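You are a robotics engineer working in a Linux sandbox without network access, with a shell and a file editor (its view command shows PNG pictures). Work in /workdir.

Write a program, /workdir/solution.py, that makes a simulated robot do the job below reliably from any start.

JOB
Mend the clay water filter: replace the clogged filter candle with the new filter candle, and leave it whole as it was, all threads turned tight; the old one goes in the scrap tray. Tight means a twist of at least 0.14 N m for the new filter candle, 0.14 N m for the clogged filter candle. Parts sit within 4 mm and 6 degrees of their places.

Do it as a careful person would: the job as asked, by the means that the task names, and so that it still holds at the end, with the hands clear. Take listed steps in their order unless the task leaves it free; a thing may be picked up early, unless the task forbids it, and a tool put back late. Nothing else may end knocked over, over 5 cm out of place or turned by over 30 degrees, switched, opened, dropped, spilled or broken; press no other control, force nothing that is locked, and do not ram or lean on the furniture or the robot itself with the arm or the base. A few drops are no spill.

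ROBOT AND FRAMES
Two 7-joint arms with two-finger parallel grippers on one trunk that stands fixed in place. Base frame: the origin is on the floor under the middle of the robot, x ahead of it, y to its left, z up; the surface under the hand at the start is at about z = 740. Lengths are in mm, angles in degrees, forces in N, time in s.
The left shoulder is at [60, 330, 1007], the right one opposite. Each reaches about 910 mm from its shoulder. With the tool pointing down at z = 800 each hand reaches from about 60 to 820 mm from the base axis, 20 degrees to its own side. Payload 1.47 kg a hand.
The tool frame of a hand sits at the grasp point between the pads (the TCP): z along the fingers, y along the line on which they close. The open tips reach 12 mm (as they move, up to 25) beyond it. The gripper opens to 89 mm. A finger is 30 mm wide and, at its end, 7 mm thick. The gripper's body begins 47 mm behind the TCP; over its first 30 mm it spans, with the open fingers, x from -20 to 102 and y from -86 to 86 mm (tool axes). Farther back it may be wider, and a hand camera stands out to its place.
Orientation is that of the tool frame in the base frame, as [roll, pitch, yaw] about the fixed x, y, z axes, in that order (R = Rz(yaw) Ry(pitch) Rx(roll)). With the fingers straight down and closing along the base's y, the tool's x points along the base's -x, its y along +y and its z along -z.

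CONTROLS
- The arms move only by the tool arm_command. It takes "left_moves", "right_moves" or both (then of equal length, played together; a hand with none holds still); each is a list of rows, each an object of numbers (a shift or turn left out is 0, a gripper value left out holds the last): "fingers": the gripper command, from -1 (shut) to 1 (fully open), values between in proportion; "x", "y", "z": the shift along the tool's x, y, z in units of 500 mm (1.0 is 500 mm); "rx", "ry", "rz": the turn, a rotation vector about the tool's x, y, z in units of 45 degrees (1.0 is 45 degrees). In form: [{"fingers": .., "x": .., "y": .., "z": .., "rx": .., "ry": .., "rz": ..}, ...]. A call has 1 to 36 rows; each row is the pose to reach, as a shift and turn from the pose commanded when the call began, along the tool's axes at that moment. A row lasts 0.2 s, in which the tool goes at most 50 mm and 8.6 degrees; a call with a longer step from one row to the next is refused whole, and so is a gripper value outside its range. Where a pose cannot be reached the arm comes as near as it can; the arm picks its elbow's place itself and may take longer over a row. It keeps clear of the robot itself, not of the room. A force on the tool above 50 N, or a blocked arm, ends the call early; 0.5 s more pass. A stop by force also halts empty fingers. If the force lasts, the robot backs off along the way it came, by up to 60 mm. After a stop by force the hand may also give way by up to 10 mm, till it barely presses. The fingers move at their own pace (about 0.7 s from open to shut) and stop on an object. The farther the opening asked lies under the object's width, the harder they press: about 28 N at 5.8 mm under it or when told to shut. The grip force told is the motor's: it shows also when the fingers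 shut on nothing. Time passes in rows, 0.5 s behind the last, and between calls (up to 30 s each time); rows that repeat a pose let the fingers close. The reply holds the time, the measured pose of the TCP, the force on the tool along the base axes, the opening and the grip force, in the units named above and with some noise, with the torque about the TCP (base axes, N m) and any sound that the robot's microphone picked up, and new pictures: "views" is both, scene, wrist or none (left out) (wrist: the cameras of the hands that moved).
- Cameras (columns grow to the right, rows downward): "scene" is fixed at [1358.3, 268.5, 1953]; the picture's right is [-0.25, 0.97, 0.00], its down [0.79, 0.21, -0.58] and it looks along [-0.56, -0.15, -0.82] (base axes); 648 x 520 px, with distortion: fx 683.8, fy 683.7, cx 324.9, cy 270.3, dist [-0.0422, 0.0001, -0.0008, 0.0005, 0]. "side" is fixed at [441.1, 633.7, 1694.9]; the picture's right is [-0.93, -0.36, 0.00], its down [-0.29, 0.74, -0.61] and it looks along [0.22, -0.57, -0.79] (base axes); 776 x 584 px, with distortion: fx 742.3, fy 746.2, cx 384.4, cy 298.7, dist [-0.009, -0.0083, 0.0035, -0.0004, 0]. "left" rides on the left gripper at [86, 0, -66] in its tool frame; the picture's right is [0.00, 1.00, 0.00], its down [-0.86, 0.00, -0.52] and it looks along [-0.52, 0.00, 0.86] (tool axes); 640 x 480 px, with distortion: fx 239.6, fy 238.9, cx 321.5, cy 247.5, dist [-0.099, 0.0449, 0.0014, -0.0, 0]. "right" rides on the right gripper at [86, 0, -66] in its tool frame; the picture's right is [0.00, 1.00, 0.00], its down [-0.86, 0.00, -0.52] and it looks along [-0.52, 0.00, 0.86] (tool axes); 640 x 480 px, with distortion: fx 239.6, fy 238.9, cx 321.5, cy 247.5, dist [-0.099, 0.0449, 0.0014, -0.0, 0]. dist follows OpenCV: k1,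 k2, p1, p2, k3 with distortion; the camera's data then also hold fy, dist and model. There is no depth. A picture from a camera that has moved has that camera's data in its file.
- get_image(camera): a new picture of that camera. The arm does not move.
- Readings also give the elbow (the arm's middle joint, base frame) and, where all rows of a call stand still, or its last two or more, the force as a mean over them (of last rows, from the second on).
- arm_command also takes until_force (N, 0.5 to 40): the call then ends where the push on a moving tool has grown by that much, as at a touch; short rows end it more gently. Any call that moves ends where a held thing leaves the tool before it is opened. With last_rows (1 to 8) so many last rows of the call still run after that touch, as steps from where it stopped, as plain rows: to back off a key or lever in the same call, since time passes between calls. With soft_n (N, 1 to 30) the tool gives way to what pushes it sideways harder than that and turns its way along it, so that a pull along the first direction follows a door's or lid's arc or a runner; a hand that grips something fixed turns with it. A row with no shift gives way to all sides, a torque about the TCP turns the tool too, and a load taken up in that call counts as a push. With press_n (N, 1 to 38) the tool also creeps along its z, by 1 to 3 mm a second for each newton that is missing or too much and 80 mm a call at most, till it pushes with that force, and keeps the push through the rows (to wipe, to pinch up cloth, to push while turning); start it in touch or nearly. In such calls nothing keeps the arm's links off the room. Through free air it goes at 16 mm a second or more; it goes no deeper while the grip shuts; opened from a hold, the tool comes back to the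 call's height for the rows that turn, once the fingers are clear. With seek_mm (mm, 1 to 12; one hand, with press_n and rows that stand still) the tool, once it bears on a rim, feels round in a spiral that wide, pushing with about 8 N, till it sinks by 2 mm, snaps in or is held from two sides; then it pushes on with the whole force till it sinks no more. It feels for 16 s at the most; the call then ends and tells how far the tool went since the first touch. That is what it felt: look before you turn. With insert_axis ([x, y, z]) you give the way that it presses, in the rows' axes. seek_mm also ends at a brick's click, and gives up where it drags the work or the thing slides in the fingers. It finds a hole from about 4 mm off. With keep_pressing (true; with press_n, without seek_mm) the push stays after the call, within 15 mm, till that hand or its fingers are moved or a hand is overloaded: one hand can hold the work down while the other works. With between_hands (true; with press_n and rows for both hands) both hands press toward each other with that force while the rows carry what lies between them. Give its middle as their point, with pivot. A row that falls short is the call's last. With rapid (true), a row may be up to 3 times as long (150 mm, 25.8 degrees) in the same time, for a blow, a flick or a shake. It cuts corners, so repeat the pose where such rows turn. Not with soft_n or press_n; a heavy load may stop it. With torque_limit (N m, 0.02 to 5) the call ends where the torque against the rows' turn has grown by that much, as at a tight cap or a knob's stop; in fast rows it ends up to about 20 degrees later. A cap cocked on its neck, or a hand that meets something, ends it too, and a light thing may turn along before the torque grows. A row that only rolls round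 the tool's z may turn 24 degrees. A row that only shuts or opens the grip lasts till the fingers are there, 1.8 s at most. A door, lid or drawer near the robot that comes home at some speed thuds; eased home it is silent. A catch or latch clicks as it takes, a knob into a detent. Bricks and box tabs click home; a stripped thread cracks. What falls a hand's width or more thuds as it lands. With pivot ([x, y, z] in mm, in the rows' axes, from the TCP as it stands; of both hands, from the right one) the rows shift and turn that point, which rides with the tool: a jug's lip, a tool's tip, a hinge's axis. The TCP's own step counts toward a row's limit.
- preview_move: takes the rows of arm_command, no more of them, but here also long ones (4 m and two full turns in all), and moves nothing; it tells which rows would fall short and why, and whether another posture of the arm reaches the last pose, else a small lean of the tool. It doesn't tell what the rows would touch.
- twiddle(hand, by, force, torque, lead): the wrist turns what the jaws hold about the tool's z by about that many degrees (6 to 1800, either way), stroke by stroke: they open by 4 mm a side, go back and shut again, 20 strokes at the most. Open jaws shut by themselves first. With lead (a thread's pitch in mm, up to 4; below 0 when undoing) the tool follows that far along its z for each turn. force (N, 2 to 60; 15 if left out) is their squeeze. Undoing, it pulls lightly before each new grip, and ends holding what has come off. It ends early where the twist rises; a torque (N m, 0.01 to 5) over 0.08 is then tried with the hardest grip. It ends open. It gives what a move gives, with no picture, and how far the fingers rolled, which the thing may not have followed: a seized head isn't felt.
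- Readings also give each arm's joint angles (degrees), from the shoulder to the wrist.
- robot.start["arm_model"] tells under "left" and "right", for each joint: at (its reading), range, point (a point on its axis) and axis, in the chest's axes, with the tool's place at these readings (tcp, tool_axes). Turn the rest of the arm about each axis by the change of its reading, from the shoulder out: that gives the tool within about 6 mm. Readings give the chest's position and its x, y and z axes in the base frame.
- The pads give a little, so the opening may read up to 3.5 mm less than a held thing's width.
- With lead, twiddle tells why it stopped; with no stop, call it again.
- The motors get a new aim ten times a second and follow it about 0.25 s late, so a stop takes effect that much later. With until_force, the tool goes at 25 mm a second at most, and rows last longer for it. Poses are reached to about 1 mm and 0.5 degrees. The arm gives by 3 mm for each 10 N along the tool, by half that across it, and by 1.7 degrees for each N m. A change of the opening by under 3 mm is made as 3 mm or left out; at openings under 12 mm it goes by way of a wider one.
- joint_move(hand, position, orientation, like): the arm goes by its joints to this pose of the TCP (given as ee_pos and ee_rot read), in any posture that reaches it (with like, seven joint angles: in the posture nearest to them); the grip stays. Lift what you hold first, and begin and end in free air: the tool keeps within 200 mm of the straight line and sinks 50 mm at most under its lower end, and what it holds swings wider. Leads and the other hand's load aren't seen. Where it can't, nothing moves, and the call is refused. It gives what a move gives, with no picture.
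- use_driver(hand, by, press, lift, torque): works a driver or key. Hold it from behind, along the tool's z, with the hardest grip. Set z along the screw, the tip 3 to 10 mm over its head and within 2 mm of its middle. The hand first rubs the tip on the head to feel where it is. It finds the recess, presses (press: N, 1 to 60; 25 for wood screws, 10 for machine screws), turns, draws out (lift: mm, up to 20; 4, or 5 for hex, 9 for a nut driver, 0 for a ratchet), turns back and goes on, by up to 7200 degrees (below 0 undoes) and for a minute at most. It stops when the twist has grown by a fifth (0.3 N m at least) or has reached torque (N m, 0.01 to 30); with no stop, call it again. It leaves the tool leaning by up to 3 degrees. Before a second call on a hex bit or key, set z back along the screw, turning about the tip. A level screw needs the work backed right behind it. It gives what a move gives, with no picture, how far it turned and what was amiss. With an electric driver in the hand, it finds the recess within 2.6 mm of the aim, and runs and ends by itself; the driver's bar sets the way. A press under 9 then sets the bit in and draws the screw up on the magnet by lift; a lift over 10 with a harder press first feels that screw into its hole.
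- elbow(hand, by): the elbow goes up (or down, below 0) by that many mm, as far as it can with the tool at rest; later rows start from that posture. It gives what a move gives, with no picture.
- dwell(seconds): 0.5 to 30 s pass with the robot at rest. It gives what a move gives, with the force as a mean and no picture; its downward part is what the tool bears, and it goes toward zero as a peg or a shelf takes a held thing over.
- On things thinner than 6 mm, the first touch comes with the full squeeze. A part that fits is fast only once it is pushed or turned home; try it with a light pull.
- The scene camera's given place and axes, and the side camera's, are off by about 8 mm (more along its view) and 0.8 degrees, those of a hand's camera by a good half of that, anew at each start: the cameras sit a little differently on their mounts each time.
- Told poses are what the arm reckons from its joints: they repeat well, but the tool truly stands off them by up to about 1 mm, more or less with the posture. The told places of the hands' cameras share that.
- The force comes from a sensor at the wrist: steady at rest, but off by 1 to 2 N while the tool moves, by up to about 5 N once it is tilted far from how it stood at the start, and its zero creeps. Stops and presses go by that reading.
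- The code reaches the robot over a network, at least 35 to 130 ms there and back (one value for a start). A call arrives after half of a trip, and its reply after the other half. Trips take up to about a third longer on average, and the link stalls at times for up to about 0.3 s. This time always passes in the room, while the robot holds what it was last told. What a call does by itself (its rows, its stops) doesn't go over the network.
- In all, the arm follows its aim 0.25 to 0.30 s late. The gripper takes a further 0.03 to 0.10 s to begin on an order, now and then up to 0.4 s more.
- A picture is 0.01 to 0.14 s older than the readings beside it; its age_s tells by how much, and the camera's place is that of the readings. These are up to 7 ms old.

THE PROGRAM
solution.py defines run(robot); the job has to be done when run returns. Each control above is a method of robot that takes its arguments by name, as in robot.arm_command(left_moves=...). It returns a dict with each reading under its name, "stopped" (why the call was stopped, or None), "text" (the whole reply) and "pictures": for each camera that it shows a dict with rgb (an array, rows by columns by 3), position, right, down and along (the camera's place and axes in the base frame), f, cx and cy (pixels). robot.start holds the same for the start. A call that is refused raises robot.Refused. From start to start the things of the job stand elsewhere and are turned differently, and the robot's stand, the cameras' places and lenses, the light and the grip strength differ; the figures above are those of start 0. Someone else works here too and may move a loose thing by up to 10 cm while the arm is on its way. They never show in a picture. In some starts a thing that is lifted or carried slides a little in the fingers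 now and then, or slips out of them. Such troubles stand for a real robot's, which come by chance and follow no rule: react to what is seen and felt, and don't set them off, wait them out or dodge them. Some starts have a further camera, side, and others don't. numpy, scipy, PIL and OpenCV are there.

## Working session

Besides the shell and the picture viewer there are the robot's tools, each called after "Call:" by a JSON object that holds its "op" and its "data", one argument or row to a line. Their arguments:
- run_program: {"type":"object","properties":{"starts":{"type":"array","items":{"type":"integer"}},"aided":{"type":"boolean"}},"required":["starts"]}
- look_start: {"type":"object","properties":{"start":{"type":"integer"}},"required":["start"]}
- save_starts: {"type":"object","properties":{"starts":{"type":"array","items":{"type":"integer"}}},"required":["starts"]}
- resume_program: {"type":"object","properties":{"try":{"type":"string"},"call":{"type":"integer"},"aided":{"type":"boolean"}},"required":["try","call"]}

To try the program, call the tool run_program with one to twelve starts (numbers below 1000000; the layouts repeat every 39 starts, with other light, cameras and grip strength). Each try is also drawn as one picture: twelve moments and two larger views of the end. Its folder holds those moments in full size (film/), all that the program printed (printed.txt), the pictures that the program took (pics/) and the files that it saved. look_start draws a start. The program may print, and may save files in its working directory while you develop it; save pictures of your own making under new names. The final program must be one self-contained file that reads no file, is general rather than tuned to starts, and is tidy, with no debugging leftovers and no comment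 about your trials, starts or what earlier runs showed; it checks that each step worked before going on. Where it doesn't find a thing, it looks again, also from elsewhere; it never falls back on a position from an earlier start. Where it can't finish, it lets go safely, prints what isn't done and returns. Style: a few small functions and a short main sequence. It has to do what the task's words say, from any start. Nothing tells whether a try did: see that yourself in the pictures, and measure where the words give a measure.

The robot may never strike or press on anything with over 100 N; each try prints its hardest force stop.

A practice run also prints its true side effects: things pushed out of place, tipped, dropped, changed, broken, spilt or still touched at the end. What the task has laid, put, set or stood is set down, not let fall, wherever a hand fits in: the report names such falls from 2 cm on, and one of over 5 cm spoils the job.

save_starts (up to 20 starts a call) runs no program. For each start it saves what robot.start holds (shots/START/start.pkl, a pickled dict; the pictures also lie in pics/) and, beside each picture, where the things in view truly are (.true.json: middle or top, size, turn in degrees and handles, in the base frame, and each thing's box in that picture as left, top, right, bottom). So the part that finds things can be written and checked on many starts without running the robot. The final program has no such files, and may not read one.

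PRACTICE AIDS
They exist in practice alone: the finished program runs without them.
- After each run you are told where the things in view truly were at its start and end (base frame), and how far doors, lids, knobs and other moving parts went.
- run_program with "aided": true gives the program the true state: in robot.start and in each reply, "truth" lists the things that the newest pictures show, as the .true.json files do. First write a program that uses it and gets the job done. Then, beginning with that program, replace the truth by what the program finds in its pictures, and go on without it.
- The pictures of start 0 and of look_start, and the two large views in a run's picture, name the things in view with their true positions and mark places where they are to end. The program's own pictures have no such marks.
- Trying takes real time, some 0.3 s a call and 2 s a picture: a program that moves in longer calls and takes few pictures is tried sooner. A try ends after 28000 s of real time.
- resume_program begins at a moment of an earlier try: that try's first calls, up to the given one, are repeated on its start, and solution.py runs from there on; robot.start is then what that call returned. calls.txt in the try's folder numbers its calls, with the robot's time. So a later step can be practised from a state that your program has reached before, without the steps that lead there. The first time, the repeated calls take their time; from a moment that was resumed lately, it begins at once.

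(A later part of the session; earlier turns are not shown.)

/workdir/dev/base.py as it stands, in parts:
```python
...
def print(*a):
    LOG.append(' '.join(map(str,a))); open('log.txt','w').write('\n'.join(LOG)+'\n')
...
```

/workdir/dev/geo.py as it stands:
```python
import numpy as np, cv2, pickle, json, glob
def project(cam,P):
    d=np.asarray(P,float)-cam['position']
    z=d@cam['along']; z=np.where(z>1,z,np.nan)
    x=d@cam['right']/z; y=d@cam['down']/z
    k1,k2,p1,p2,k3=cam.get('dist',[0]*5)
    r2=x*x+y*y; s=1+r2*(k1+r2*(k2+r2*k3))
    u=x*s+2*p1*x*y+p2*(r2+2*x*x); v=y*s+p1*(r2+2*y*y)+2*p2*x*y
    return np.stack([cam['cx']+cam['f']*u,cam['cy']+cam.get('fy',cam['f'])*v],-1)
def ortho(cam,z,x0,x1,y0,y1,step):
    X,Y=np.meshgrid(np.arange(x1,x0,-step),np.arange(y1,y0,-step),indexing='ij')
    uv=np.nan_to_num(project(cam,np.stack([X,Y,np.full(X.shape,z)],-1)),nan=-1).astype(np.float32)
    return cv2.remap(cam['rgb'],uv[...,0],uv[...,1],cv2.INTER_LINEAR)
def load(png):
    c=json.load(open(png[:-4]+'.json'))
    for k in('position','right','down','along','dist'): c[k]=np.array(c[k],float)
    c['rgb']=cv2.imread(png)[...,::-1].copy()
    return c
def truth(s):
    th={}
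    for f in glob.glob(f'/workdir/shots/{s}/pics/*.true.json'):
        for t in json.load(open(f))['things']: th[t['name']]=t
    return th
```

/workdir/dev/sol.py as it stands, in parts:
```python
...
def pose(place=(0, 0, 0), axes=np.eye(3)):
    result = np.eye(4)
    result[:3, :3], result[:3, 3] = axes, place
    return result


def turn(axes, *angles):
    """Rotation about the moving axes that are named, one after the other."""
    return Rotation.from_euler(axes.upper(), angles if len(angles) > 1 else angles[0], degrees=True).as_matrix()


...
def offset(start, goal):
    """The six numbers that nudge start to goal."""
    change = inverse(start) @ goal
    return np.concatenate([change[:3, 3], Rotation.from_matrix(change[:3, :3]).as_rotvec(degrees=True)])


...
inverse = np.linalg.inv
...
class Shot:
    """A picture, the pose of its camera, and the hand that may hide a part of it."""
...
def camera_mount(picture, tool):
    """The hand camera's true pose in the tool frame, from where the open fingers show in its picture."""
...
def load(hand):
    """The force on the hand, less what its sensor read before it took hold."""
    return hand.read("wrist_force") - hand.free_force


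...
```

```bash
cd /workdir/dev; cat > t7.py <<'E'
from sol import *
from geo import load
import glob,pickle,re
np.set_printoptions(precision=2,suppress=True,linewidth=170)
for s in (0,1,2,5):
    d=pickle.load(open(f'/workdir/shots/{s}/start.pkl','rb'))
    T=pose(d['left_ee_pos'],turn('zyx',*d['left_ee_rot'][::-1])); told=inverse(T)@Shot(d['pictures']['left']).camera
    print('start',s,'told',told[:3,3],'pkl',offset(np.eye(4),camera_mount(d['pictures']['left'],T)@inverse(told)))
    fs=sorted(glob.glob(f'/workdir/runs/008_start{s}/pics/*_left.png'))
    for f in fs[:3]+[fs[12],fs[13],fs[-1]]:
        p=load(f); t=Shot(p).camera@inverse(told); m=camera_mount(p,t)
        print('  ',f[-12:],t[:3,3],'mount',m[:3,3],Rotation.from_matrix(m[:3,:3]@told[:3,:3].T).as_rotvec(degrees=True),p['age_s'])
E
python3 t7.py; sed -n 8,14p ../runs/008_start0/log.txt | cut -c1-150;  sed -n 8,14p ../runs/008_start2/log.txt | cut -c1-150
```

```text
start 0 told [ 84.9   0.2 -66.8] pkl [-2.49  0.64  8.39 -0.18  0.03  0.11]
   000_left.png [ 429.7  171.7 1063.5] mount [ 82.38   0.8  -58.46] [-0.18  0.03  0.11] 0.045
   002_left.png [ 429.81  171.56 1063.5 ] mount [ 82.38   0.8  -58.45] [-0.18  0.02  0.11] 0.034
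   009_left.png [ 626.8   -52.9  1003.28] mount [ 84.9   0.2 -66.8] [-0.  0. -0.] 0.023
   051_left.png [750.77 430.15 874.7 ] mount [ 82.67   0.75 -58.85] [-0.21  0.01  0.1 ] 0.025
   054_left.png [626.66 -52.44 948.92] mount [ 82.53   0.9  -58.75] [-0.12  0.04  0.15] 0.041
   096_left.png [713.27 210.36 828.02] mount [ 82.38   0.76 -58.52] [-0.18  0.04  0.09] 0.018
start 1 told [ 85.08  -0.2  -66.55] pkl [ 8.43  1.64  3.08 -0.22  0.07  0.02]
   000_left.png [ 348.5  179.  1116.2] mount [ 93.44   1.22 -63.56] [-0.22  0.07  0.02] 0.043
   002_left.png [ 348.5   179.01 1116.2 ] mount [ 93.47   1.22 -63.56] [-0.21  0.06  0.02] 0.021
   009_left.png [576.89  -5.92 997.17] mount [ 85.08  -0.2  -66.55] [ 0.  0. -0.] 0.019
   051_left.png [621.68 429.47 873.39] mount [ 93.85   1.19 -63.82] [-0.24 -0.03  0.  ] 0.03
   054_left.png [577.69  -6.44 951.57] mount [ 85.08  -0.2  -66.55] [ 0.  0. -0.] 0.034
   096_left.png [662.23 208.7  828.21] mount [ 93.53   1.18 -63.46] [-0.22 -0.02  0.  ] 0.022
start 2 told [ 86.     1.05 -66.6 ] pkl [-9.06 -2.01  7.14  0.19  0.28 -0.18]
   000_left.png [ 372.3  121.9 1159.9] mount [ 76.62  -1.01 -59.87] [ 0.19  0.28 -0.18] 0.045
   002_left.png [ 372.39  121.68 1159.79] mount [ 76.6   -1.   -59.88] [ 0.19  0.28 -0.18] 0.021
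   009_left.png [622.73 -52.49 998.72] mount [ 86.     1.05 -66.6 ] [ 0. -0.  0.] 0.022
   053_left.png [670.08 402.07 876.35] mount [ 76.85  -1.12 -60.01] [ 0.18  0.19 -0.22] 0.04
   055_left.png [625.44 -53.53 950.26] mount [ 86.     1.05 -66.6 ] [-0. -0.  0.] 0.019
   099_left.png [701.31 192.63 827.73] mount [ 76.74  -1.   -59.79] [ 0.21  0.17 -0.2 ] 0.051
start 5 told [ 87.    -0.75 -66.6 ] pkl [-1.58  2.68 -2.08  0.27 -0.11 -0.19]
   000_left.png [ 360.9  152.4 1087.5] mount [ 85.55   1.96 -68.51] [ 0.27 -0.11 -0.19] 0.101
   002_left.png [ 361.    152.27 1087.5 ] mount [ 85.55   1.96 -68.5 ] [ 0.27 -0.12 -0.19] 0.1
   009_left.png [ 573.64   -2.91 1000.66] mount [ 85.43   1.83 -68.31] [ 0.29 -0.12 -0.22] 0.099
   052_left.png [648.24 449.86 872.34] mount [ 85.86   1.86 -68.73] [ 0.25 -0.18 -0.24] 0.104
   055_left.png [572.93  -3.13 948.3 ] mount [ 85.73   1.94 -68.73] [ 0.29 -0.12 -0.2 ] 0.122
   098_left.png [659.86 229.03 827.75] mount [ 85.51   1.82 -68.54] [ 0.23 -0.09 -0.23] 0.121
#3 [7] r n22  p[357.3 -315.0 1060.9] r[179.8 -0.1 22.3] F[0.0 0.0 -0.1] Mz0.0 g88.7 q7 -6 el[-56, -416, 1267]  
#4 [9] r n5  p[350.4 -329.6 1057.4] r[-179.8 0.1 0.4] F[-0.3 0.0 0.0] Mz0.0 g88.7 q7 12 el[-68, -404, 1265]  
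#5 [14] l n22  p[624.1 -51.3 1031.3] r[179.8 -5.9 -33.9] F[0.1 -0.1 -0.4] Mz0.01 g88.7 q7 -10 el[242, 164, 1174]  
#6 [16] l n2  p[623.8 -52.6 1003.5] r[-179.8 -5.9 -34.4] F[-0.2 0.4 -0.2] Mz-0.01 g88.7 q7 -12 el[229, 155, 1179]  
#7 image left no readings
   spot lid True [0.81] [632.8 -49.5 903.2] ax[0.001, -0.002, 1.0] yaw 0.0 T[630.0, -50.0, 903.0] y-90.0 t0
#8 [17] l n1  p[624.0 -52.5 1003.4] r[-179.8 -5.9 -34.4] F[-0.2 0.2 0.2] Mz0.01 g42.0 q7 -12 el[229, 155, 1179]  
#3 [7] r n22  p[347.3 -310.5 1139.9] r[-179.9 -0.1 28.7] F[-0.2 0.0 0.1] Mz0.0 g88.8 q7 -18 el[-57, -378, 1276]  
#4 [10] r n8  p[349.1 -330.3 1056.6] r[-180.0 0.0 0.1] F[-0.2 0.3 0.3] Mz0.01 g88.8 q7 5 el[-76, -359, 1270]  
#5 [15] l n22  p[583.6 -28.4 1123.4] r[179.9 -6.1 -34.4] F[-0.4 0.2 0.7] Mz0.01 g88.8 q7 -5 el[228, 194, 1212]  
#6 [16] l n4  p[621.0 -54.1 998.5] r[179.9 -5.8 -34.5] F[0.1 -0.3 -0.1] Mz0.01 g88.8 q7 -8 el[234, 173, 1190]  
#7 image left no readings
   spot lid True [0.15, 0.81, 0.26, 0.17, 0.21] [630.7 -45.7 902.9] ax[-0.001, -0.001, 1.0] yaw -0.0 T[630.0, -50.0, 903.0] y-90.0 t0
#8 [17] l n1  p[620.9 -54.3 999.0] r[179.9 -5.9 -34.6] F[-0.1 -0.2 -0.1] Mz0.01 g42.0 q7 -8 el[234, 173, 1191]  
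```

```bash
cd /workdir/dev; wc -l *.py; cat build.sh; cat p1_vision.py
```

```text
    62 base.py
    16 e1.py
    11 ed.py
    31 fing.py
    23 geo.py
     7 list.py
    52 mock.py
    11 mont.py
   286 p1_old.py
   320 p1_vision.py
   229 p2_motion.py
   388 p3_job.py
   937 sol.py
    25 t1.py
    38 t2.py
    38 t3.py
    25 t4.py
    30 t5.py
    30 t6.py
    12 t7.py
    60 tail.py
    20 x1.py
  2651 total
#!/bin/bash
cd /workdir/dev
cat p1_vision.py p2_motion.py p3_job.py > sol.py
if [ "$1" = final ]; then cp sol.py ../solution.py; else cat sol.py tail.py $1 > ../solution.py; fi
python3 -m py_compile ../solution.py && wc -l sol.py
"""Replace the filter candle of a clay water filter.

Lengths are in mm, angles in degrees, forces in N. A pose is a 4 x 4 matrix in the base frame.
"""
from contextlib import suppress
from itertools import product

import numpy as np
from scipy.ndimage import distance_transform_edt, gaussian_filter1d, map_coordinates, median_filter
from scipy.spatial.transform import Rotation

TABLE = 740.0
BENCH = np.stack(np.meshgrid(np.arange(250.0, 950, 10), np.arange(-750.0, 800, 10), [TABLE], indexing="ij"), -1)[:, :, 0]
BLOCK_TOP, CANDLE_SEAT, SIEVE_SEAT, LID_SEAT = 18, 32, 121, 128  # heights above the bench
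THREAD = 9  # how far a candle sinks as it is screwed in
TIGHT = 0.2  # N m
STROKE = 300  # the turn that the wrist makes in one grip
OPEN, CANDLE_GAP = 89.0, 66.0  # openings of the fingers
REACH = 640  # from the shoulder to the wrist, with the arm almost stretched


# ---------------------------------------------------------------- geometry

def pose(place=(0, 0, 0), axes=np.eye(3)):
    result = np.eye(4)
    result[:3, :3], result[:3, 3] = axes, place
    return result


def turn(axes, *angles):
    """Rotation about the moving axes that are named, one after the other."""
    return Rotation.from_euler(axes.upper(), angles if len(angles) > 1 else angles[0], degrees=True).as_matrix()


def apply(frame, points):
    return np.asarray(points, float) @ frame[:3, :3].T + frame[:3, 3]


def nudge(frame, step):
    """The frame shifted along and turned about its own axes by six numbers."""
    return frame @ pose(step[:3], Rotation.from_rotvec(step[3:], degrees=True).as_matrix())


def raised(frame, height):
    return pose((0, 0, height)) @ frame


def down(yaw, tilt=0.0):
    """The axes of a hand that points down with its camera toward yaw; tilt swings the fingers that way."""
    return turn("zxy", yaw, 180, tilt)


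def offset(start, goal):
    """The six numbers that nudge start to goal."""
    change = inverse(start) @ goal
    return np.concatenate([change[:3, 3], Rotation.from_matrix(change[:3, :3]).as_rotvec(degrees=True)])


def glide(start, goal, pace=40.0, spin=0.0):
    """Evenly spaced poses from start to goal, which turn by spin about the vertical on the way."""
    shift, rest = (goal - start)[:3, 3], offset(pose(axes=turn("z", spin)) @ start, goal) * (0, 0, 0, 1, 1, 1)
    count = int(max(length(shift) / pace, np.hypot(spin, length(rest)) / 7.5)) + 1
    return [pose(start[:3, 3] + share * shift, turn("z", share * spin) @ nudge(start, share * rest)[:3, :3])
            for share in np.linspace(0, 1, count + 1)[1:]]


def heading(vector):
    return float(np.degrees(np.arctan2(vector[1], vector[0])))


def wrap(angle):
    return (angle + 180) % 360 - 180


def length(vector):
    return np.linalg.norm(vector, axis=-1)


inverse = np.linalg.inv


# ---------------------------------------------------------------- pictures

class Shot:
    """A picture, the pose of its camera, and the hand that may hide a part of it."""

    def __init__(self, picture, camera=None, tool=None, gap=0.0, load=None):
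        self.picture, self.tool, self.gap, self.load = picture, tool, gap, load
        axes = np.column_stack([picture[key] for key in ("right", "down", "along")])
        self.camera = pose(picture["position"], axes) if camera is None else camera
        rgb = np.asarray(picture["rgb"], np.float32) + 4
        red, green, blue = np.moveaxis(np.log(rgb), 2, 0)
        r, b = red - green, blue - green
        self.channels = {  # each rises by about 1 from the bench's wood to the thing
            "clay": r / 0.25,
            "green": np.minimum(-r, -b) / 0.5,
            "blue": (b - r) / 0.8,
            "white": rgb[..., 2] / 80,
            "ochre": (-b - 1.2 * abs(r - 0.3)) / 0.5,
            "pine": (green - 2 * b - 1.5 * abs(r - 0.1)) / 0.4,
            "dark": -rgb.mean(axis=2) / 80,
            "r": r, "b": b, "light": green}

    def pixels(self, points):
        local = apply(inverse(self.camera), points)
        depth = np.maximum(local[..., 2], 1.0)
        x, y = np.clip(local[..., 0] / depth, -3, 3), np.clip(local[..., 1] / depth, -3, 3)
        k1, k2, p1, p2, k3 = self.picture.get("dist", np.zeros(5))
        rr = x * x + y * y
        scale = 1 + rr * (k1 + rr * (k2 + rr * k3))
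        u = x * scale + 2 * p1 * x * y + p2 * (rr + 2 * x * x)
        v = y * scale + p1 * (rr + 2 * y * y) + 2 * p2 * x * y
        f = self.picture["f"]
        return np.stack([self.picture["cx"] + f * u, self.picture["cy"] + self.picture.get("fy", f) * v], -1)

    def shows(self, points):
        """Which points are in the picture and not behind the camera's own gripper or its load."""
        rows, columns = self.channels["r"].shape
        pixels = self.pixels(points)
        seen = ((pixels > 3) & (pixels < [columns - 4, rows - 4])).all(-1)
        if self.tool is not None:
            eye = apply(inverse(self.tool), self.camera[:3, 3])
            rays = apply(inverse(self.tool), points) - eye
            for x in (-16, 0, 16):
                share = (x - eye[0]) / np.minimum(rays[..., 0], -1e-6)
                y, z = abs(eye[1] + share * rays[..., 1]), eye[2] + share * rays[..., 2]
                finger = (z < tip_reach(self.gap) + 2) & (y > self.gap / 2 - 2) & (y < self.gap / 2 + 12 + np.maximum(-15 - z, 0) * 2)
                seen &= ~((share < 1) & (finger | (z < -40)))
            for distance in range(60, 200, 20) if self.load else ():
                seen &= self.load.distance(apply(self.tool, eye + rays * (distance / length(rays))[..., None])) > 2
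        return seen

    def sample(self, channel, pixels):
        return map_coordinates(self.channels[channel], [pixels[..., 1], pixels[..., 0]], order=1, mode="nearest")

    def plan(self, channel, xs, ys, z):
        """The channel on a level grid at height z, NaN where that is hidden."""
        points = np.stack(np.broadcast_arrays(xs[:, None], ys[None, :], z), -1)
        return np.where(self.shows(points), self.sample(channel, self.pixels(points)), np.nan)


def tip_reach(gap):
    """How far the finger tips reach beyond the TCP at this opening."""
    return 25.0 - 13.5 * (gap / 89.0) ** 2.4


# ---------------------------------------------------------------- outlines
# An outline function takes the eye's place in the thing's own frame and lists its edges:
# (a chain of points, a point on the side where the channel is higher, the channel).

def arc(radius, z, middle=0.0, half=180.0, count=48):
    angles = np.radians(np.linspace(middle - half, middle + half, count + 1))
    return np.column_stack([radius * np.cos(angles), radius * np.sin(angles), np.full(count + 1, z)])


def line(start, end, count):
    return np.linspace(start, end, count + 1)


def box_edges(half_x, half_y, corner, z, channel):
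    sides = [line((s * half_x, corner - half_y, z), (s * half_x, half_y - corner, z), 8) for s in (-1, 1)]
    sides += [line((corner - half_x, s * half_y, z), (half_x - corner, s * half_y, z), 8) for s in (-1, 1)]
    return [(side, (0, 0, z), channel) for side in sides]


def end_arc(eye, radius, z, near, count):
    """The part of a cylinder's end circle that faces the eye (near) or faces away from it."""
    half = np.degrees(np.arccos(min(radius / max(length(eye[:2]), 1e-6), 1)))
    if near:
        return arc(radius, z, heading(eye), max(half - 12, 10), count)
    return arc(radius, z, heading(eye) + 180, 168 - half, count)


def cylinder_edges(eye, radius, low, high, top, channel, count):
    """Both flanks of a cylinder from low to high, and the rim (radius, z) of its upper end."""
    half = np.degrees(np.arccos(min(radius / max(length(eye[:2]), 1e-6), 1)))
    inner = (0, 0, (low + high) / 2)
    flanks = zip(arc(radius, low, heading(eye), half, 1), arc(radius, high, heading(eye), half, 1))
    return [(line(a, b, count), inner, channel) for a, b in flanks] + [
        (end_arc(eye, *top, eye[2] < top[1], count), (0, 0, low), channel)]


def candle_outline(eye, channel="white"):
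    """Origin under the middle of the blue base, z up along the body."""
    return cylinder_edges(eye, 25, 16, 78, (23.8, 85), channel, 10) + [
        (end_arc(eye, 25 if eye[2] > 10 else 27, 10, True, 8), (0, 0, -60), "blue"),
        (end_arc(eye, 27, 0, eye[2] > 0, 8), (0, 0, 60), "blue")]


def old_candle_outline(eye):
    return candle_outline(eye, "ochre")


def lid_outline(eye):
    return [(arc(104.5, 12.3), (0, 0, 12), "clay")]


def jar_outline(eye):
    return [(arc(102.4, 136), (0, 0, 136), "clay")]


def filter_outline(eye):
    """The closed filter as seen aslant from afar."""
    return cylinder_edges(eye, 103, 60, 140, (104, 144), "clay", 16) + [(end_arc(eye, 90, 28, True, 16), (0, 0, 100), "clay")]


def sieve_outline(eye):
    return [(arc(73.5, 4), (0, 0, 4), "white")] + cylinder_edges(eye, 12, 24, 32, (11.5, 34.5), "dark", 4)


def block_outline(eye):
    return box_edges(40, 40, 2, 18, "pine") + [(arc(7.5, 18, count=12), (0, 0, 18), "dark")]


def tray_outline(eye):
    rim, foot = box_edges(80, 60, 15, 28, "green"), box_edges(80, 60, 15, 1, "green")
    facing = eye[0] < -80, eye[0] > 80, eye[1] < -60, eye[1] > 60
    return [low if near else high for high, low, near in zip(rim, foot, facing)]


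FINGER_EDGES = [((-15.2, 44.7, 7.5), (-15.3, 44.7, -19.6), 14), ((-12.2, 44.7, 11.4), (11.8, 44.7, 11.6), 10),
                ((14.7, 47.2, 11.1), (14.7, 50.9, 11.2), 4), ((15.3, 51.7, 7.8), (15.3, 51.7, -1.3), 6),
                ((7.6, 58.3, -2.1), (7.9, 58.2, -22.2), 12), ((7.8, 68.0, -37.4), (7.9, 74.9, -44.7), 10)]
CAMERA_PLACE = np.array([86.0, 0, -66.0])


def fingers_outline(eye):
    """The open fingers in the tool's axes, with the origin at the hand camera."""
    return [(line(a, b, count) * (1, side, 1) - CAMERA_PLACE,
             ((5, side * 48, -12) if a[2] > -30 else (5, side * 60, -40)) - CAMERA_PLACE, "dark")
            for side in (-1, 1) for a, b, count in FINGER_EDGES]


# ---------------------------------------------------------------- finding things

def trace(outline, frame, shot, reach):
    """The outline's visible points, and the pixel, normal and strength of the edge found near each."""
    steps = np.arange(-reach - 2, reach + 2.1, 0.5)
    found = []
    for chain, inner, channel in outline(apply(inverse(frame), shot.camera[:3, 3])):
        points = (chain[1:] + chain[:-1]) / 2
        points *= np.where(np.ptp(length(chain[:, :2])) < 1e-6, [length(chain[0, :2]) / length(points[0, :2])] * 2 + [1], 1)
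        middle = shot.pixels(apply(frame, points))
        normal = np.diff(shot.pixels(apply(frame, chain)), axis=0)[:, ::-1] * (1, -1)
        normal /= np.maximum(length(normal), 1e-9)[:, None]
        normal *= np.sign(((middle - shot.pixels(apply(frame, inner))) * normal).sum(1))[:, None]
        profile = shot.sample(channel, middle[:, None] + steps[:, None] * normal[:, None])
        fall = -gaussian_filter1d(profile, 2.0, order=1, mode="nearest") * 7
        peak = 4 + np.argmax((fall * (1 - 0.4 * (steps / reach) ** 2))[:, 4:-4], axis=1)
        before, at, after = (fall[np.arange(len(peak)), peak + k] for k in (-1, 0, 1))
        offset = steps[peak] + np.clip(0.25 * (after - before) / np.maximum(2 * at - before - after, 1e-6), -0.5, 0.5)
        found.append(np.column_stack([points, middle + offset[:, None] * normal, normal, at])[shot.shows(apply(frame, points))])
    return np.vstack(found)


def fit(outline, guess, shot, slack, about=None, reach=8):
    """Pull the outline onto the picture's edges; slack tells how far it may shift and turn in the frame about.

    Returns the pose and the share of the visible outline that lies on a clear edge.
    """
    def moved(step):
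        return nudge(about, step * slack) @ inverse(about) @ guess

    def errors(step):
        return ((shot.pixels(apply(moved(step), marks[:, :3])) - marks[:, 3:5]) * marks[:, 5:7]).sum(1)

    about = pose(guess[:3, 3]) if about is None else about
    slack, step = np.array(slack, float), np.zeros(6)
    for width in np.geomspace(reach, 2.5, 5):
        marks = trace(outline, moved(step), shot, width)
        clear = marks[:, 7] > 0.25
        for _ in range(4):
            error = errors(step)
            slope = np.column_stack([(errors(step + 0.01 * unit) - error) / 0.01 for unit in np.eye(6)])
            weighted = slope.T * clear / (1 + (error / (0.3 * width)) ** 2) ** 2 * (2.5 / width) ** 2
            step -= np.linalg.solve(weighted @ slope + np.eye(6), weighted @ error + step)
    return moved(step), (clear & (abs(errors(step)) < 1.3)).sum() / max(len(clear), 30)


def search(outline, frames, shot, half, count=4, cell=3.0):
    """The likeliest poses among these frames, shifted over the bench by up to half (in x, in y)."""
    size = np.round(np.array(half) / cell).astype(int)
    margin = int(125 / cell)
    xs, ys = (frames[0][i, 3] + cell * np.arange(-size[i] - margin, size[i] + margin + 1) for i in (0, 1))
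    plans, scores = {}, []

    def view(channel, point):
        key = channel, 3.0 * round(point[2] / 3)
        if key not in plans:
            plans[key] = shot.plan(channel, xs, ys, key[1])
        i, j = margin + np.round((point[:2] - frames[0][:2, 3]) / cell).astype(int)
        return plans[key][i:i + 2 * size[0] + 1, j:j + 2 * size[1] + 1]

    for frame in frames:
        votes = []
        for chain, inner, channel in outline(apply(inverse(frame), shot.camera[:3, 3])):
            for point in chain[1::2]:
                inward = (inner - point) * 5 / length(inner - point)
                votes.append(view(channel, apply(frame, point + inward)) - view(channel, apply(frame, point - inward)))
        scores.append(np.nan_to_num(np.clip(votes, -0.5, 0.8), nan=0.1).mean(0))
    scores, best = np.array(scores), []
    for _ in range(count):
        k, i, j = np.unravel_index(np.argmax(scores), scores.shape)
        best.append(pose([*(np.array([i, j]) - size) * cell, 0]) @ frames[k])
        scores[:, max(i - 4, 0):i + 5, max(j - 4, 0):j + 5] = -1
    return best


def camera_mount(picture, tool):
    """The hand camera's true pose in the tool frame, from where the open fingers show in its picture."""
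    shot, told = Shot(picture), tool @ pose(CAMERA_PLACE)
    shifts = np.array(list(product(np.arange(-18, 19, 1.5), repeat=3)))
    votes = np.zeros(len(shifts))
    for chain, inner, channel in fingers_outline(None):
        for point in chain[1::2]:
            inward = (inner - point) * 4 / length(inner - point)
            inside, outside = (shot.sample(channel, shot.pixels(apply(told, point + side * inward + shifts))) for side in (1, -1))
            votes += np.clip(inside - outside, -0.5, 0.6)
    seen, share = fit(fingers_outline, told @ pose(shifts[np.argmax(votes)]), shot, (4, 4, 4, 0.3, 0.3, 0.3), reach=6)
    return inverse(tool) @ (told @ inverse(seen) if share > 0.5 else np.eye(4)) @ shot.camera
```

```bash
cd /workdir/dev; cat p2_motion.py
```

```text
# ---------------------------------------------------------------- the things on the bench

class Setback(Exception):
    """A step did not work out."""


class Thing:
    """A thing's looks, its bulk (a box with round corners), the ways it can rest, and where it was last seen."""

    def __init__(self, name, outline, half, corner, heights, rests, width=0.0):
        self.name, self.outline, self.rests, self.width = name, outline, rests, width
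        self.half, self.corner, self.heights = np.array(half, float), corner, heights
        self.pose = None

    @property
    def middle(self):
        return apply(self.pose, (0, 0, np.mean(self.heights)))

    def distance(self, points):
        local = apply(inverse(self.pose), points)
        beside = abs(local[..., :2]) - self.half + self.corner
        beside = length(np.maximum(beside, 0)) + np.minimum(beside.max(-1), 0) - self.corner
        beyond = np.maximum(self.heights[0] - local[..., 2], local[..., 2] - self.heights[1])
        return np.hypot(np.maximum(beside, 0), np.maximum(beyond, 0)) + np.minimum(np.maximum(beside, beyond), 0)

    def spot(self, shot, around=None, half=(130, 130)):
        """Update the pose from this picture, searching if the thing has moved. Tells whether it shows."""
        def settle(guess):
            yaw = 0.01 if self.corner == self.half[0] and guess[2, 2] > 0.8 else 10
            level = fit(self.outline, guess, shot, (10, 10, 0.5, 0.3, 0.3, yaw))
            askew = fit(self.outline, level[0], shot, (10, 10, 8, 5, 5, yaw)) if self.width and 0.3 < level[1] < 0.6 else level
            return askew if askew[1] > level[1] + 0.2 else level

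        fits = [] if self.pose is None else [settle(self.pose)]
        if not fits or fits[0][1] < 0.7:
            place = pose((*(self.middle if around is None else around)[:2], TABLE))
            fits += [settle(guess) for guess in search(self.outline, [place @ rest for rest in self.rests], shot, half)]
        found, share = max(fits, key=lambda result: result[1])
        if share > 0.5:
            self.pose = found
        return share > 0.5


def level_rests(heights, yaws=(0,)):
    return [pose((0, 0, height), turn("z", yaw)) for height in heights for yaw in yaws]


def candle(name, outline):
    lying = [pose((0, 0, 26.2), turn("zy", yaw, 91.4)) @ pose((0, 0, -37)) for yaw in range(0, 360, 15)]
    return Thing(name, outline, (27, 27), 27, (-12, 86), level_rests((BLOCK_TOP, CANDLE_SEAT)) + lying, 49.5)


# ---------------------------------------------------------------- the hands

def hand_spheres(gap):
    """The hand's bulk as spheres (x, y, z, radius) in the tool frame."""
    y, z = gap / 2, tip_reach(gap)
    half = [(x, y + 3.5, z - back, 3.5) for x in (-11.5, 0, 11.5) for back in (3.5, 15, 30)]
    half += [(0, y + 7, z - 20, 7), (0, y + 7, z - 33, 8), (0, y + 14, z - 50, 14), (0, y + 26, -60, 17),
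             (0, 25, -77, 30), (-42, 10, -84, 17), (-42, 10, -105, 17), (92, 6, -79, 26), (55, 0, -95, 20),
             (0, 0, -100, 40), (0, 0, -145, 48), (0, 0, -195, 50), (0, 0, -250, 58)]
    return np.vstack([half, np.array(half) * (1, -1, 1, 1)])


class Hand:
    """One arm with its gripper and camera. things are what it has to keep clear of."""

    def __init__(self, robot, side, readings, things):
        self.robot, self.side, self.readings, self.things = robot, side, readings, things
        self.sign = 1 if side == "left" else -1
        self.shoulder = np.add(readings["chest position"], readings["arm_model"][side]["point"][0])
        self.told_mount = inverse(self.tool) @ Shot(readings["pictures"][side]).camera
        self.mount = camera_mount(readings["pictures"][side], self.tool)
        self.held = self.in_hand = None

    def read(self, name):
        return np.array(self.readings[f"{self.side}_{name}"], float)

    @property
    def tool(self):
        return pose(self.read("ee_pos"), turn("zyx", *self.read("ee_rot")[::-1]))

    @property
    def gap(self):
        return float(self.read("finger_gap"))

    def look(self):
        picture = self.robot.get_image(camera=self.side)["pictures"][self.side]
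        tool = Shot(picture).camera @ inverse(self.told_mount)
        return Shot(picture, tool @ self.mount, tool, self.gap, self.held)

    def bearing(self, point):
        return heading(point - self.shoulder)

    def stretch(self, tool, shift=0.0):
        """The distance from the shoulder to the wrist at this tool pose."""
        flange = apply(tool, (0, 0, -247)) + shift - self.shoulder
        return np.hypot(flange @ tool[:3, 2], length(flange @ tool[:3, :2]) - 76)

    def within_reach(self, tool):
        while self.stretch(tool) > REACH:
            tool = pose(turn("z", self.bearing(tool[:3, 3])) @ (-2, 0, 0)) @ tool
        return tool

    def clearance(self, tools, gap, but=None, loaded=False):
        """How near the hand (and its load, if loaded) comes to the bench or to a thing at these poses."""
        spheres = hand_spheres(gap)
        if loaded and self.held:
            rims = np.vstack([arc(self.held.corner, z, count=16) for z in self.held.heights])
            spheres = np.vstack([spheres, np.column_stack([apply(self.in_hand, rims), np.zeros(len(rims))])])
        points = np.array([apply(tool, spheres[:, :3]) for tool in tools])
        others = [thing for thing in self.things if thing.pose is not None and thing not in (self.held, but)]
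        return (np.min([points[..., 2] - TABLE] + [thing.distance(points) for thing in others], axis=0) - spheres[:, 3]).min()

    def rows(self, steps):
        return {f"{self.side}_moves": [dict(zip(("x", "y", "z", "rx", "ry", "rz"), map(float, step)))
                                       for step in np.divide(steps, (500, 500, 500, 45, 45, 45))]}

    def play(self, steps, gap=None, **options):
        """One call of the arm: steps are offsets from the pose that it was last told. Tells why it stopped, if so."""
        moves = self.rows(steps)
        if gap is not None:
            moves[f"{self.side}_moves"][0]["fingers"] = gap / OPEN * 2 - 1
        try:
            self.readings.update(self.robot.arm_command(**moves, **options))
        except self.robot.Refused as refusal:
            raise Setback(f"a move was refused ({refusal})") from None
        if self.held:
            self.held.pose = self.tool @ self.in_hand
            if self.gap < self.held.width - 12:
                lost, self.held = self.held, None
                raise Setback(f"the {lost.name} slipped out of the fingers")
        return self.readings["stopped"]

    def set_gap(self, gap):
        if abs(gap - self.gap) > 3:
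            self.play([np.zeros(6)], gap)

    def follow(self, path, gap=None, **options):
        """Go along the poses. Tells whether a touch ended that early."""
        path = [self.within_reach(tool) for tool in path]
        for first in range(0, len(path), 22):
            part = path[first:first + 22] + path[-1:] * (first + 22 >= len(path))
            stopped = self.play([offset(self.tool, tool) for tool in part], gap, **options)
            if stopped and options:
                return True
            if stopped or length(offset(self.tool, part[-1])) > 12:
                raise Setback(f"the {self.side} hand could not get where it should")
        return False

    def move(self, goal, pace=30.0, **options):
        return self.follow(glide(self.tool, goal, pace), **options)

    def route(self, goal, gap):
        """Up, across as low as the things allow, and down, turning the way that the wrist's range permits."""
        start, twist = self.tool, self.sign * self.read("joint angles")[6]
        bearings = [self.bearing(tool[:3, 3]) for tool in (start, goal)]
        swings = [heading(tool[:3, 1]) + 90 - bearing for tool, bearing in zip((start, goal), bearings)]
        spin = bearings[1] + wrap(swings[1]) - bearings[0] - twist - wrap(swings[0] - twist)
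        for height in max(start[2, 3], goal[2, 3]) + np.arange(0, 330, 15):
            lifted, hover = (raised(tool, height - tool[2, 3]) for tool in (start, goal))
            across = [self.within_reach(tool) for tool in glide(lifted, hover, spin=spin)]
            if self.clearance([lifted] + across, max(gap, self.gap), loaded=True) > 15:
                return glide(start, lifted) + across + glide(hover, goal)
        raise Setback("there is no free way for the hand")

    def travel(self, goal, gap=None):
        self.follow(self.route(goal, gap or self.gap), gap)

    def reaches(self, goal):
        """Whether the arm can follow its route to this pose."""
        steps = np.array([offset(self.tool, tool) for tool in self.route(goal, self.gap)])
        for step, before in zip(steps[1:, 3:], steps[:, 3:]):
            if length(step - before) > 180:
                step *= 1 - 360 / length(step)
        reply = self.robot.preview_move(**self.rows(steps[::-1][::len(steps) // 36 + 1][::-1]))
        return self.stretch(goal) < REACH and not any("fall short" in key for key in reply)

    def clear_above(self, tool, gap):
        """The pose, raised as far as it takes to be well clear of everything."""
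        while self.clearance([self.within_reach(tool)], gap, loaded=True) < 16:
            tool = raised(tool, 5)
        return tool

    def rest(self):
        self.travel(pose(self.shoulder + (290, 0, 50), down(0)), None if self.held else OPEN)

    def take(self, thing, grip, gap):
        """Close in on the grip along the fingers, and shut them on the thing."""
        self.set_gap(gap)
        self.travel(grip @ pose((0, 0, -35)))
        for _ in range(2):
            if self.move(grip, 6, until_force=6) and length(offset(self.tool, grip)[:3]) > 3:
                raise Setback(f"the fingers met something on their way to the {thing.name}")
            if length(offset(self.tool, grip)[:3]) < 1:
                break
        self.free_force = self.read("wrist_force")
        self.shut_on(thing)
        self.in_hand = pose(offset(self.tool, grip)[:3] * (1, 0, 1)) @ inverse(grip) @ thing.pose

    def shut_on(self, thing):
        self.in_hand = inverse(self.tool) @ thing.pose
        self.set_gap(0)
        if abs(self.gap - thing.width) > 4:
            raise Setback(f"the fingers missed the {thing.name}")
        self.held = thing

    def check_hold(self):
        """See how the held thing sits between the fingers now."""
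        shot = self.look()
        shot.load = None
        guesses = [nudge(self.tool, (x, 0, z, 0, 0, 0)) @ self.in_hand for x, z in ((0, 0), (0, 8), (8, 0), (-8, 0))]
        fits = [fit(self.held.outline, guess, shot, (4, 0.3, 4, 0.2, 2, 0.2), self.tool, 12) for guess in guesses]
        found, share = max(fits, key=lambda result: result[1] + 0.1 * (result is fits[0]))
        if share > 0.45:
            self.held.pose, self.in_hand = found, inverse(self.tool) @ found

    def touch_down(self, goal):
        """Sink to the goal, or a little past it, until the load bears on something. Tells how far above the goal."""
        if not self.move(raised(goal, -10), 2.5, until_force=3.5):
            raise Setback(f"the {self.held.name} found nothing to stand on")
        return self.tool[2, 3] - goal[2, 3]

    def release(self, gap=OPEN):
        self.held = None
        self.set_gap(gap)
        self.move(self.tool @ pose((0, 0, -55)))
```

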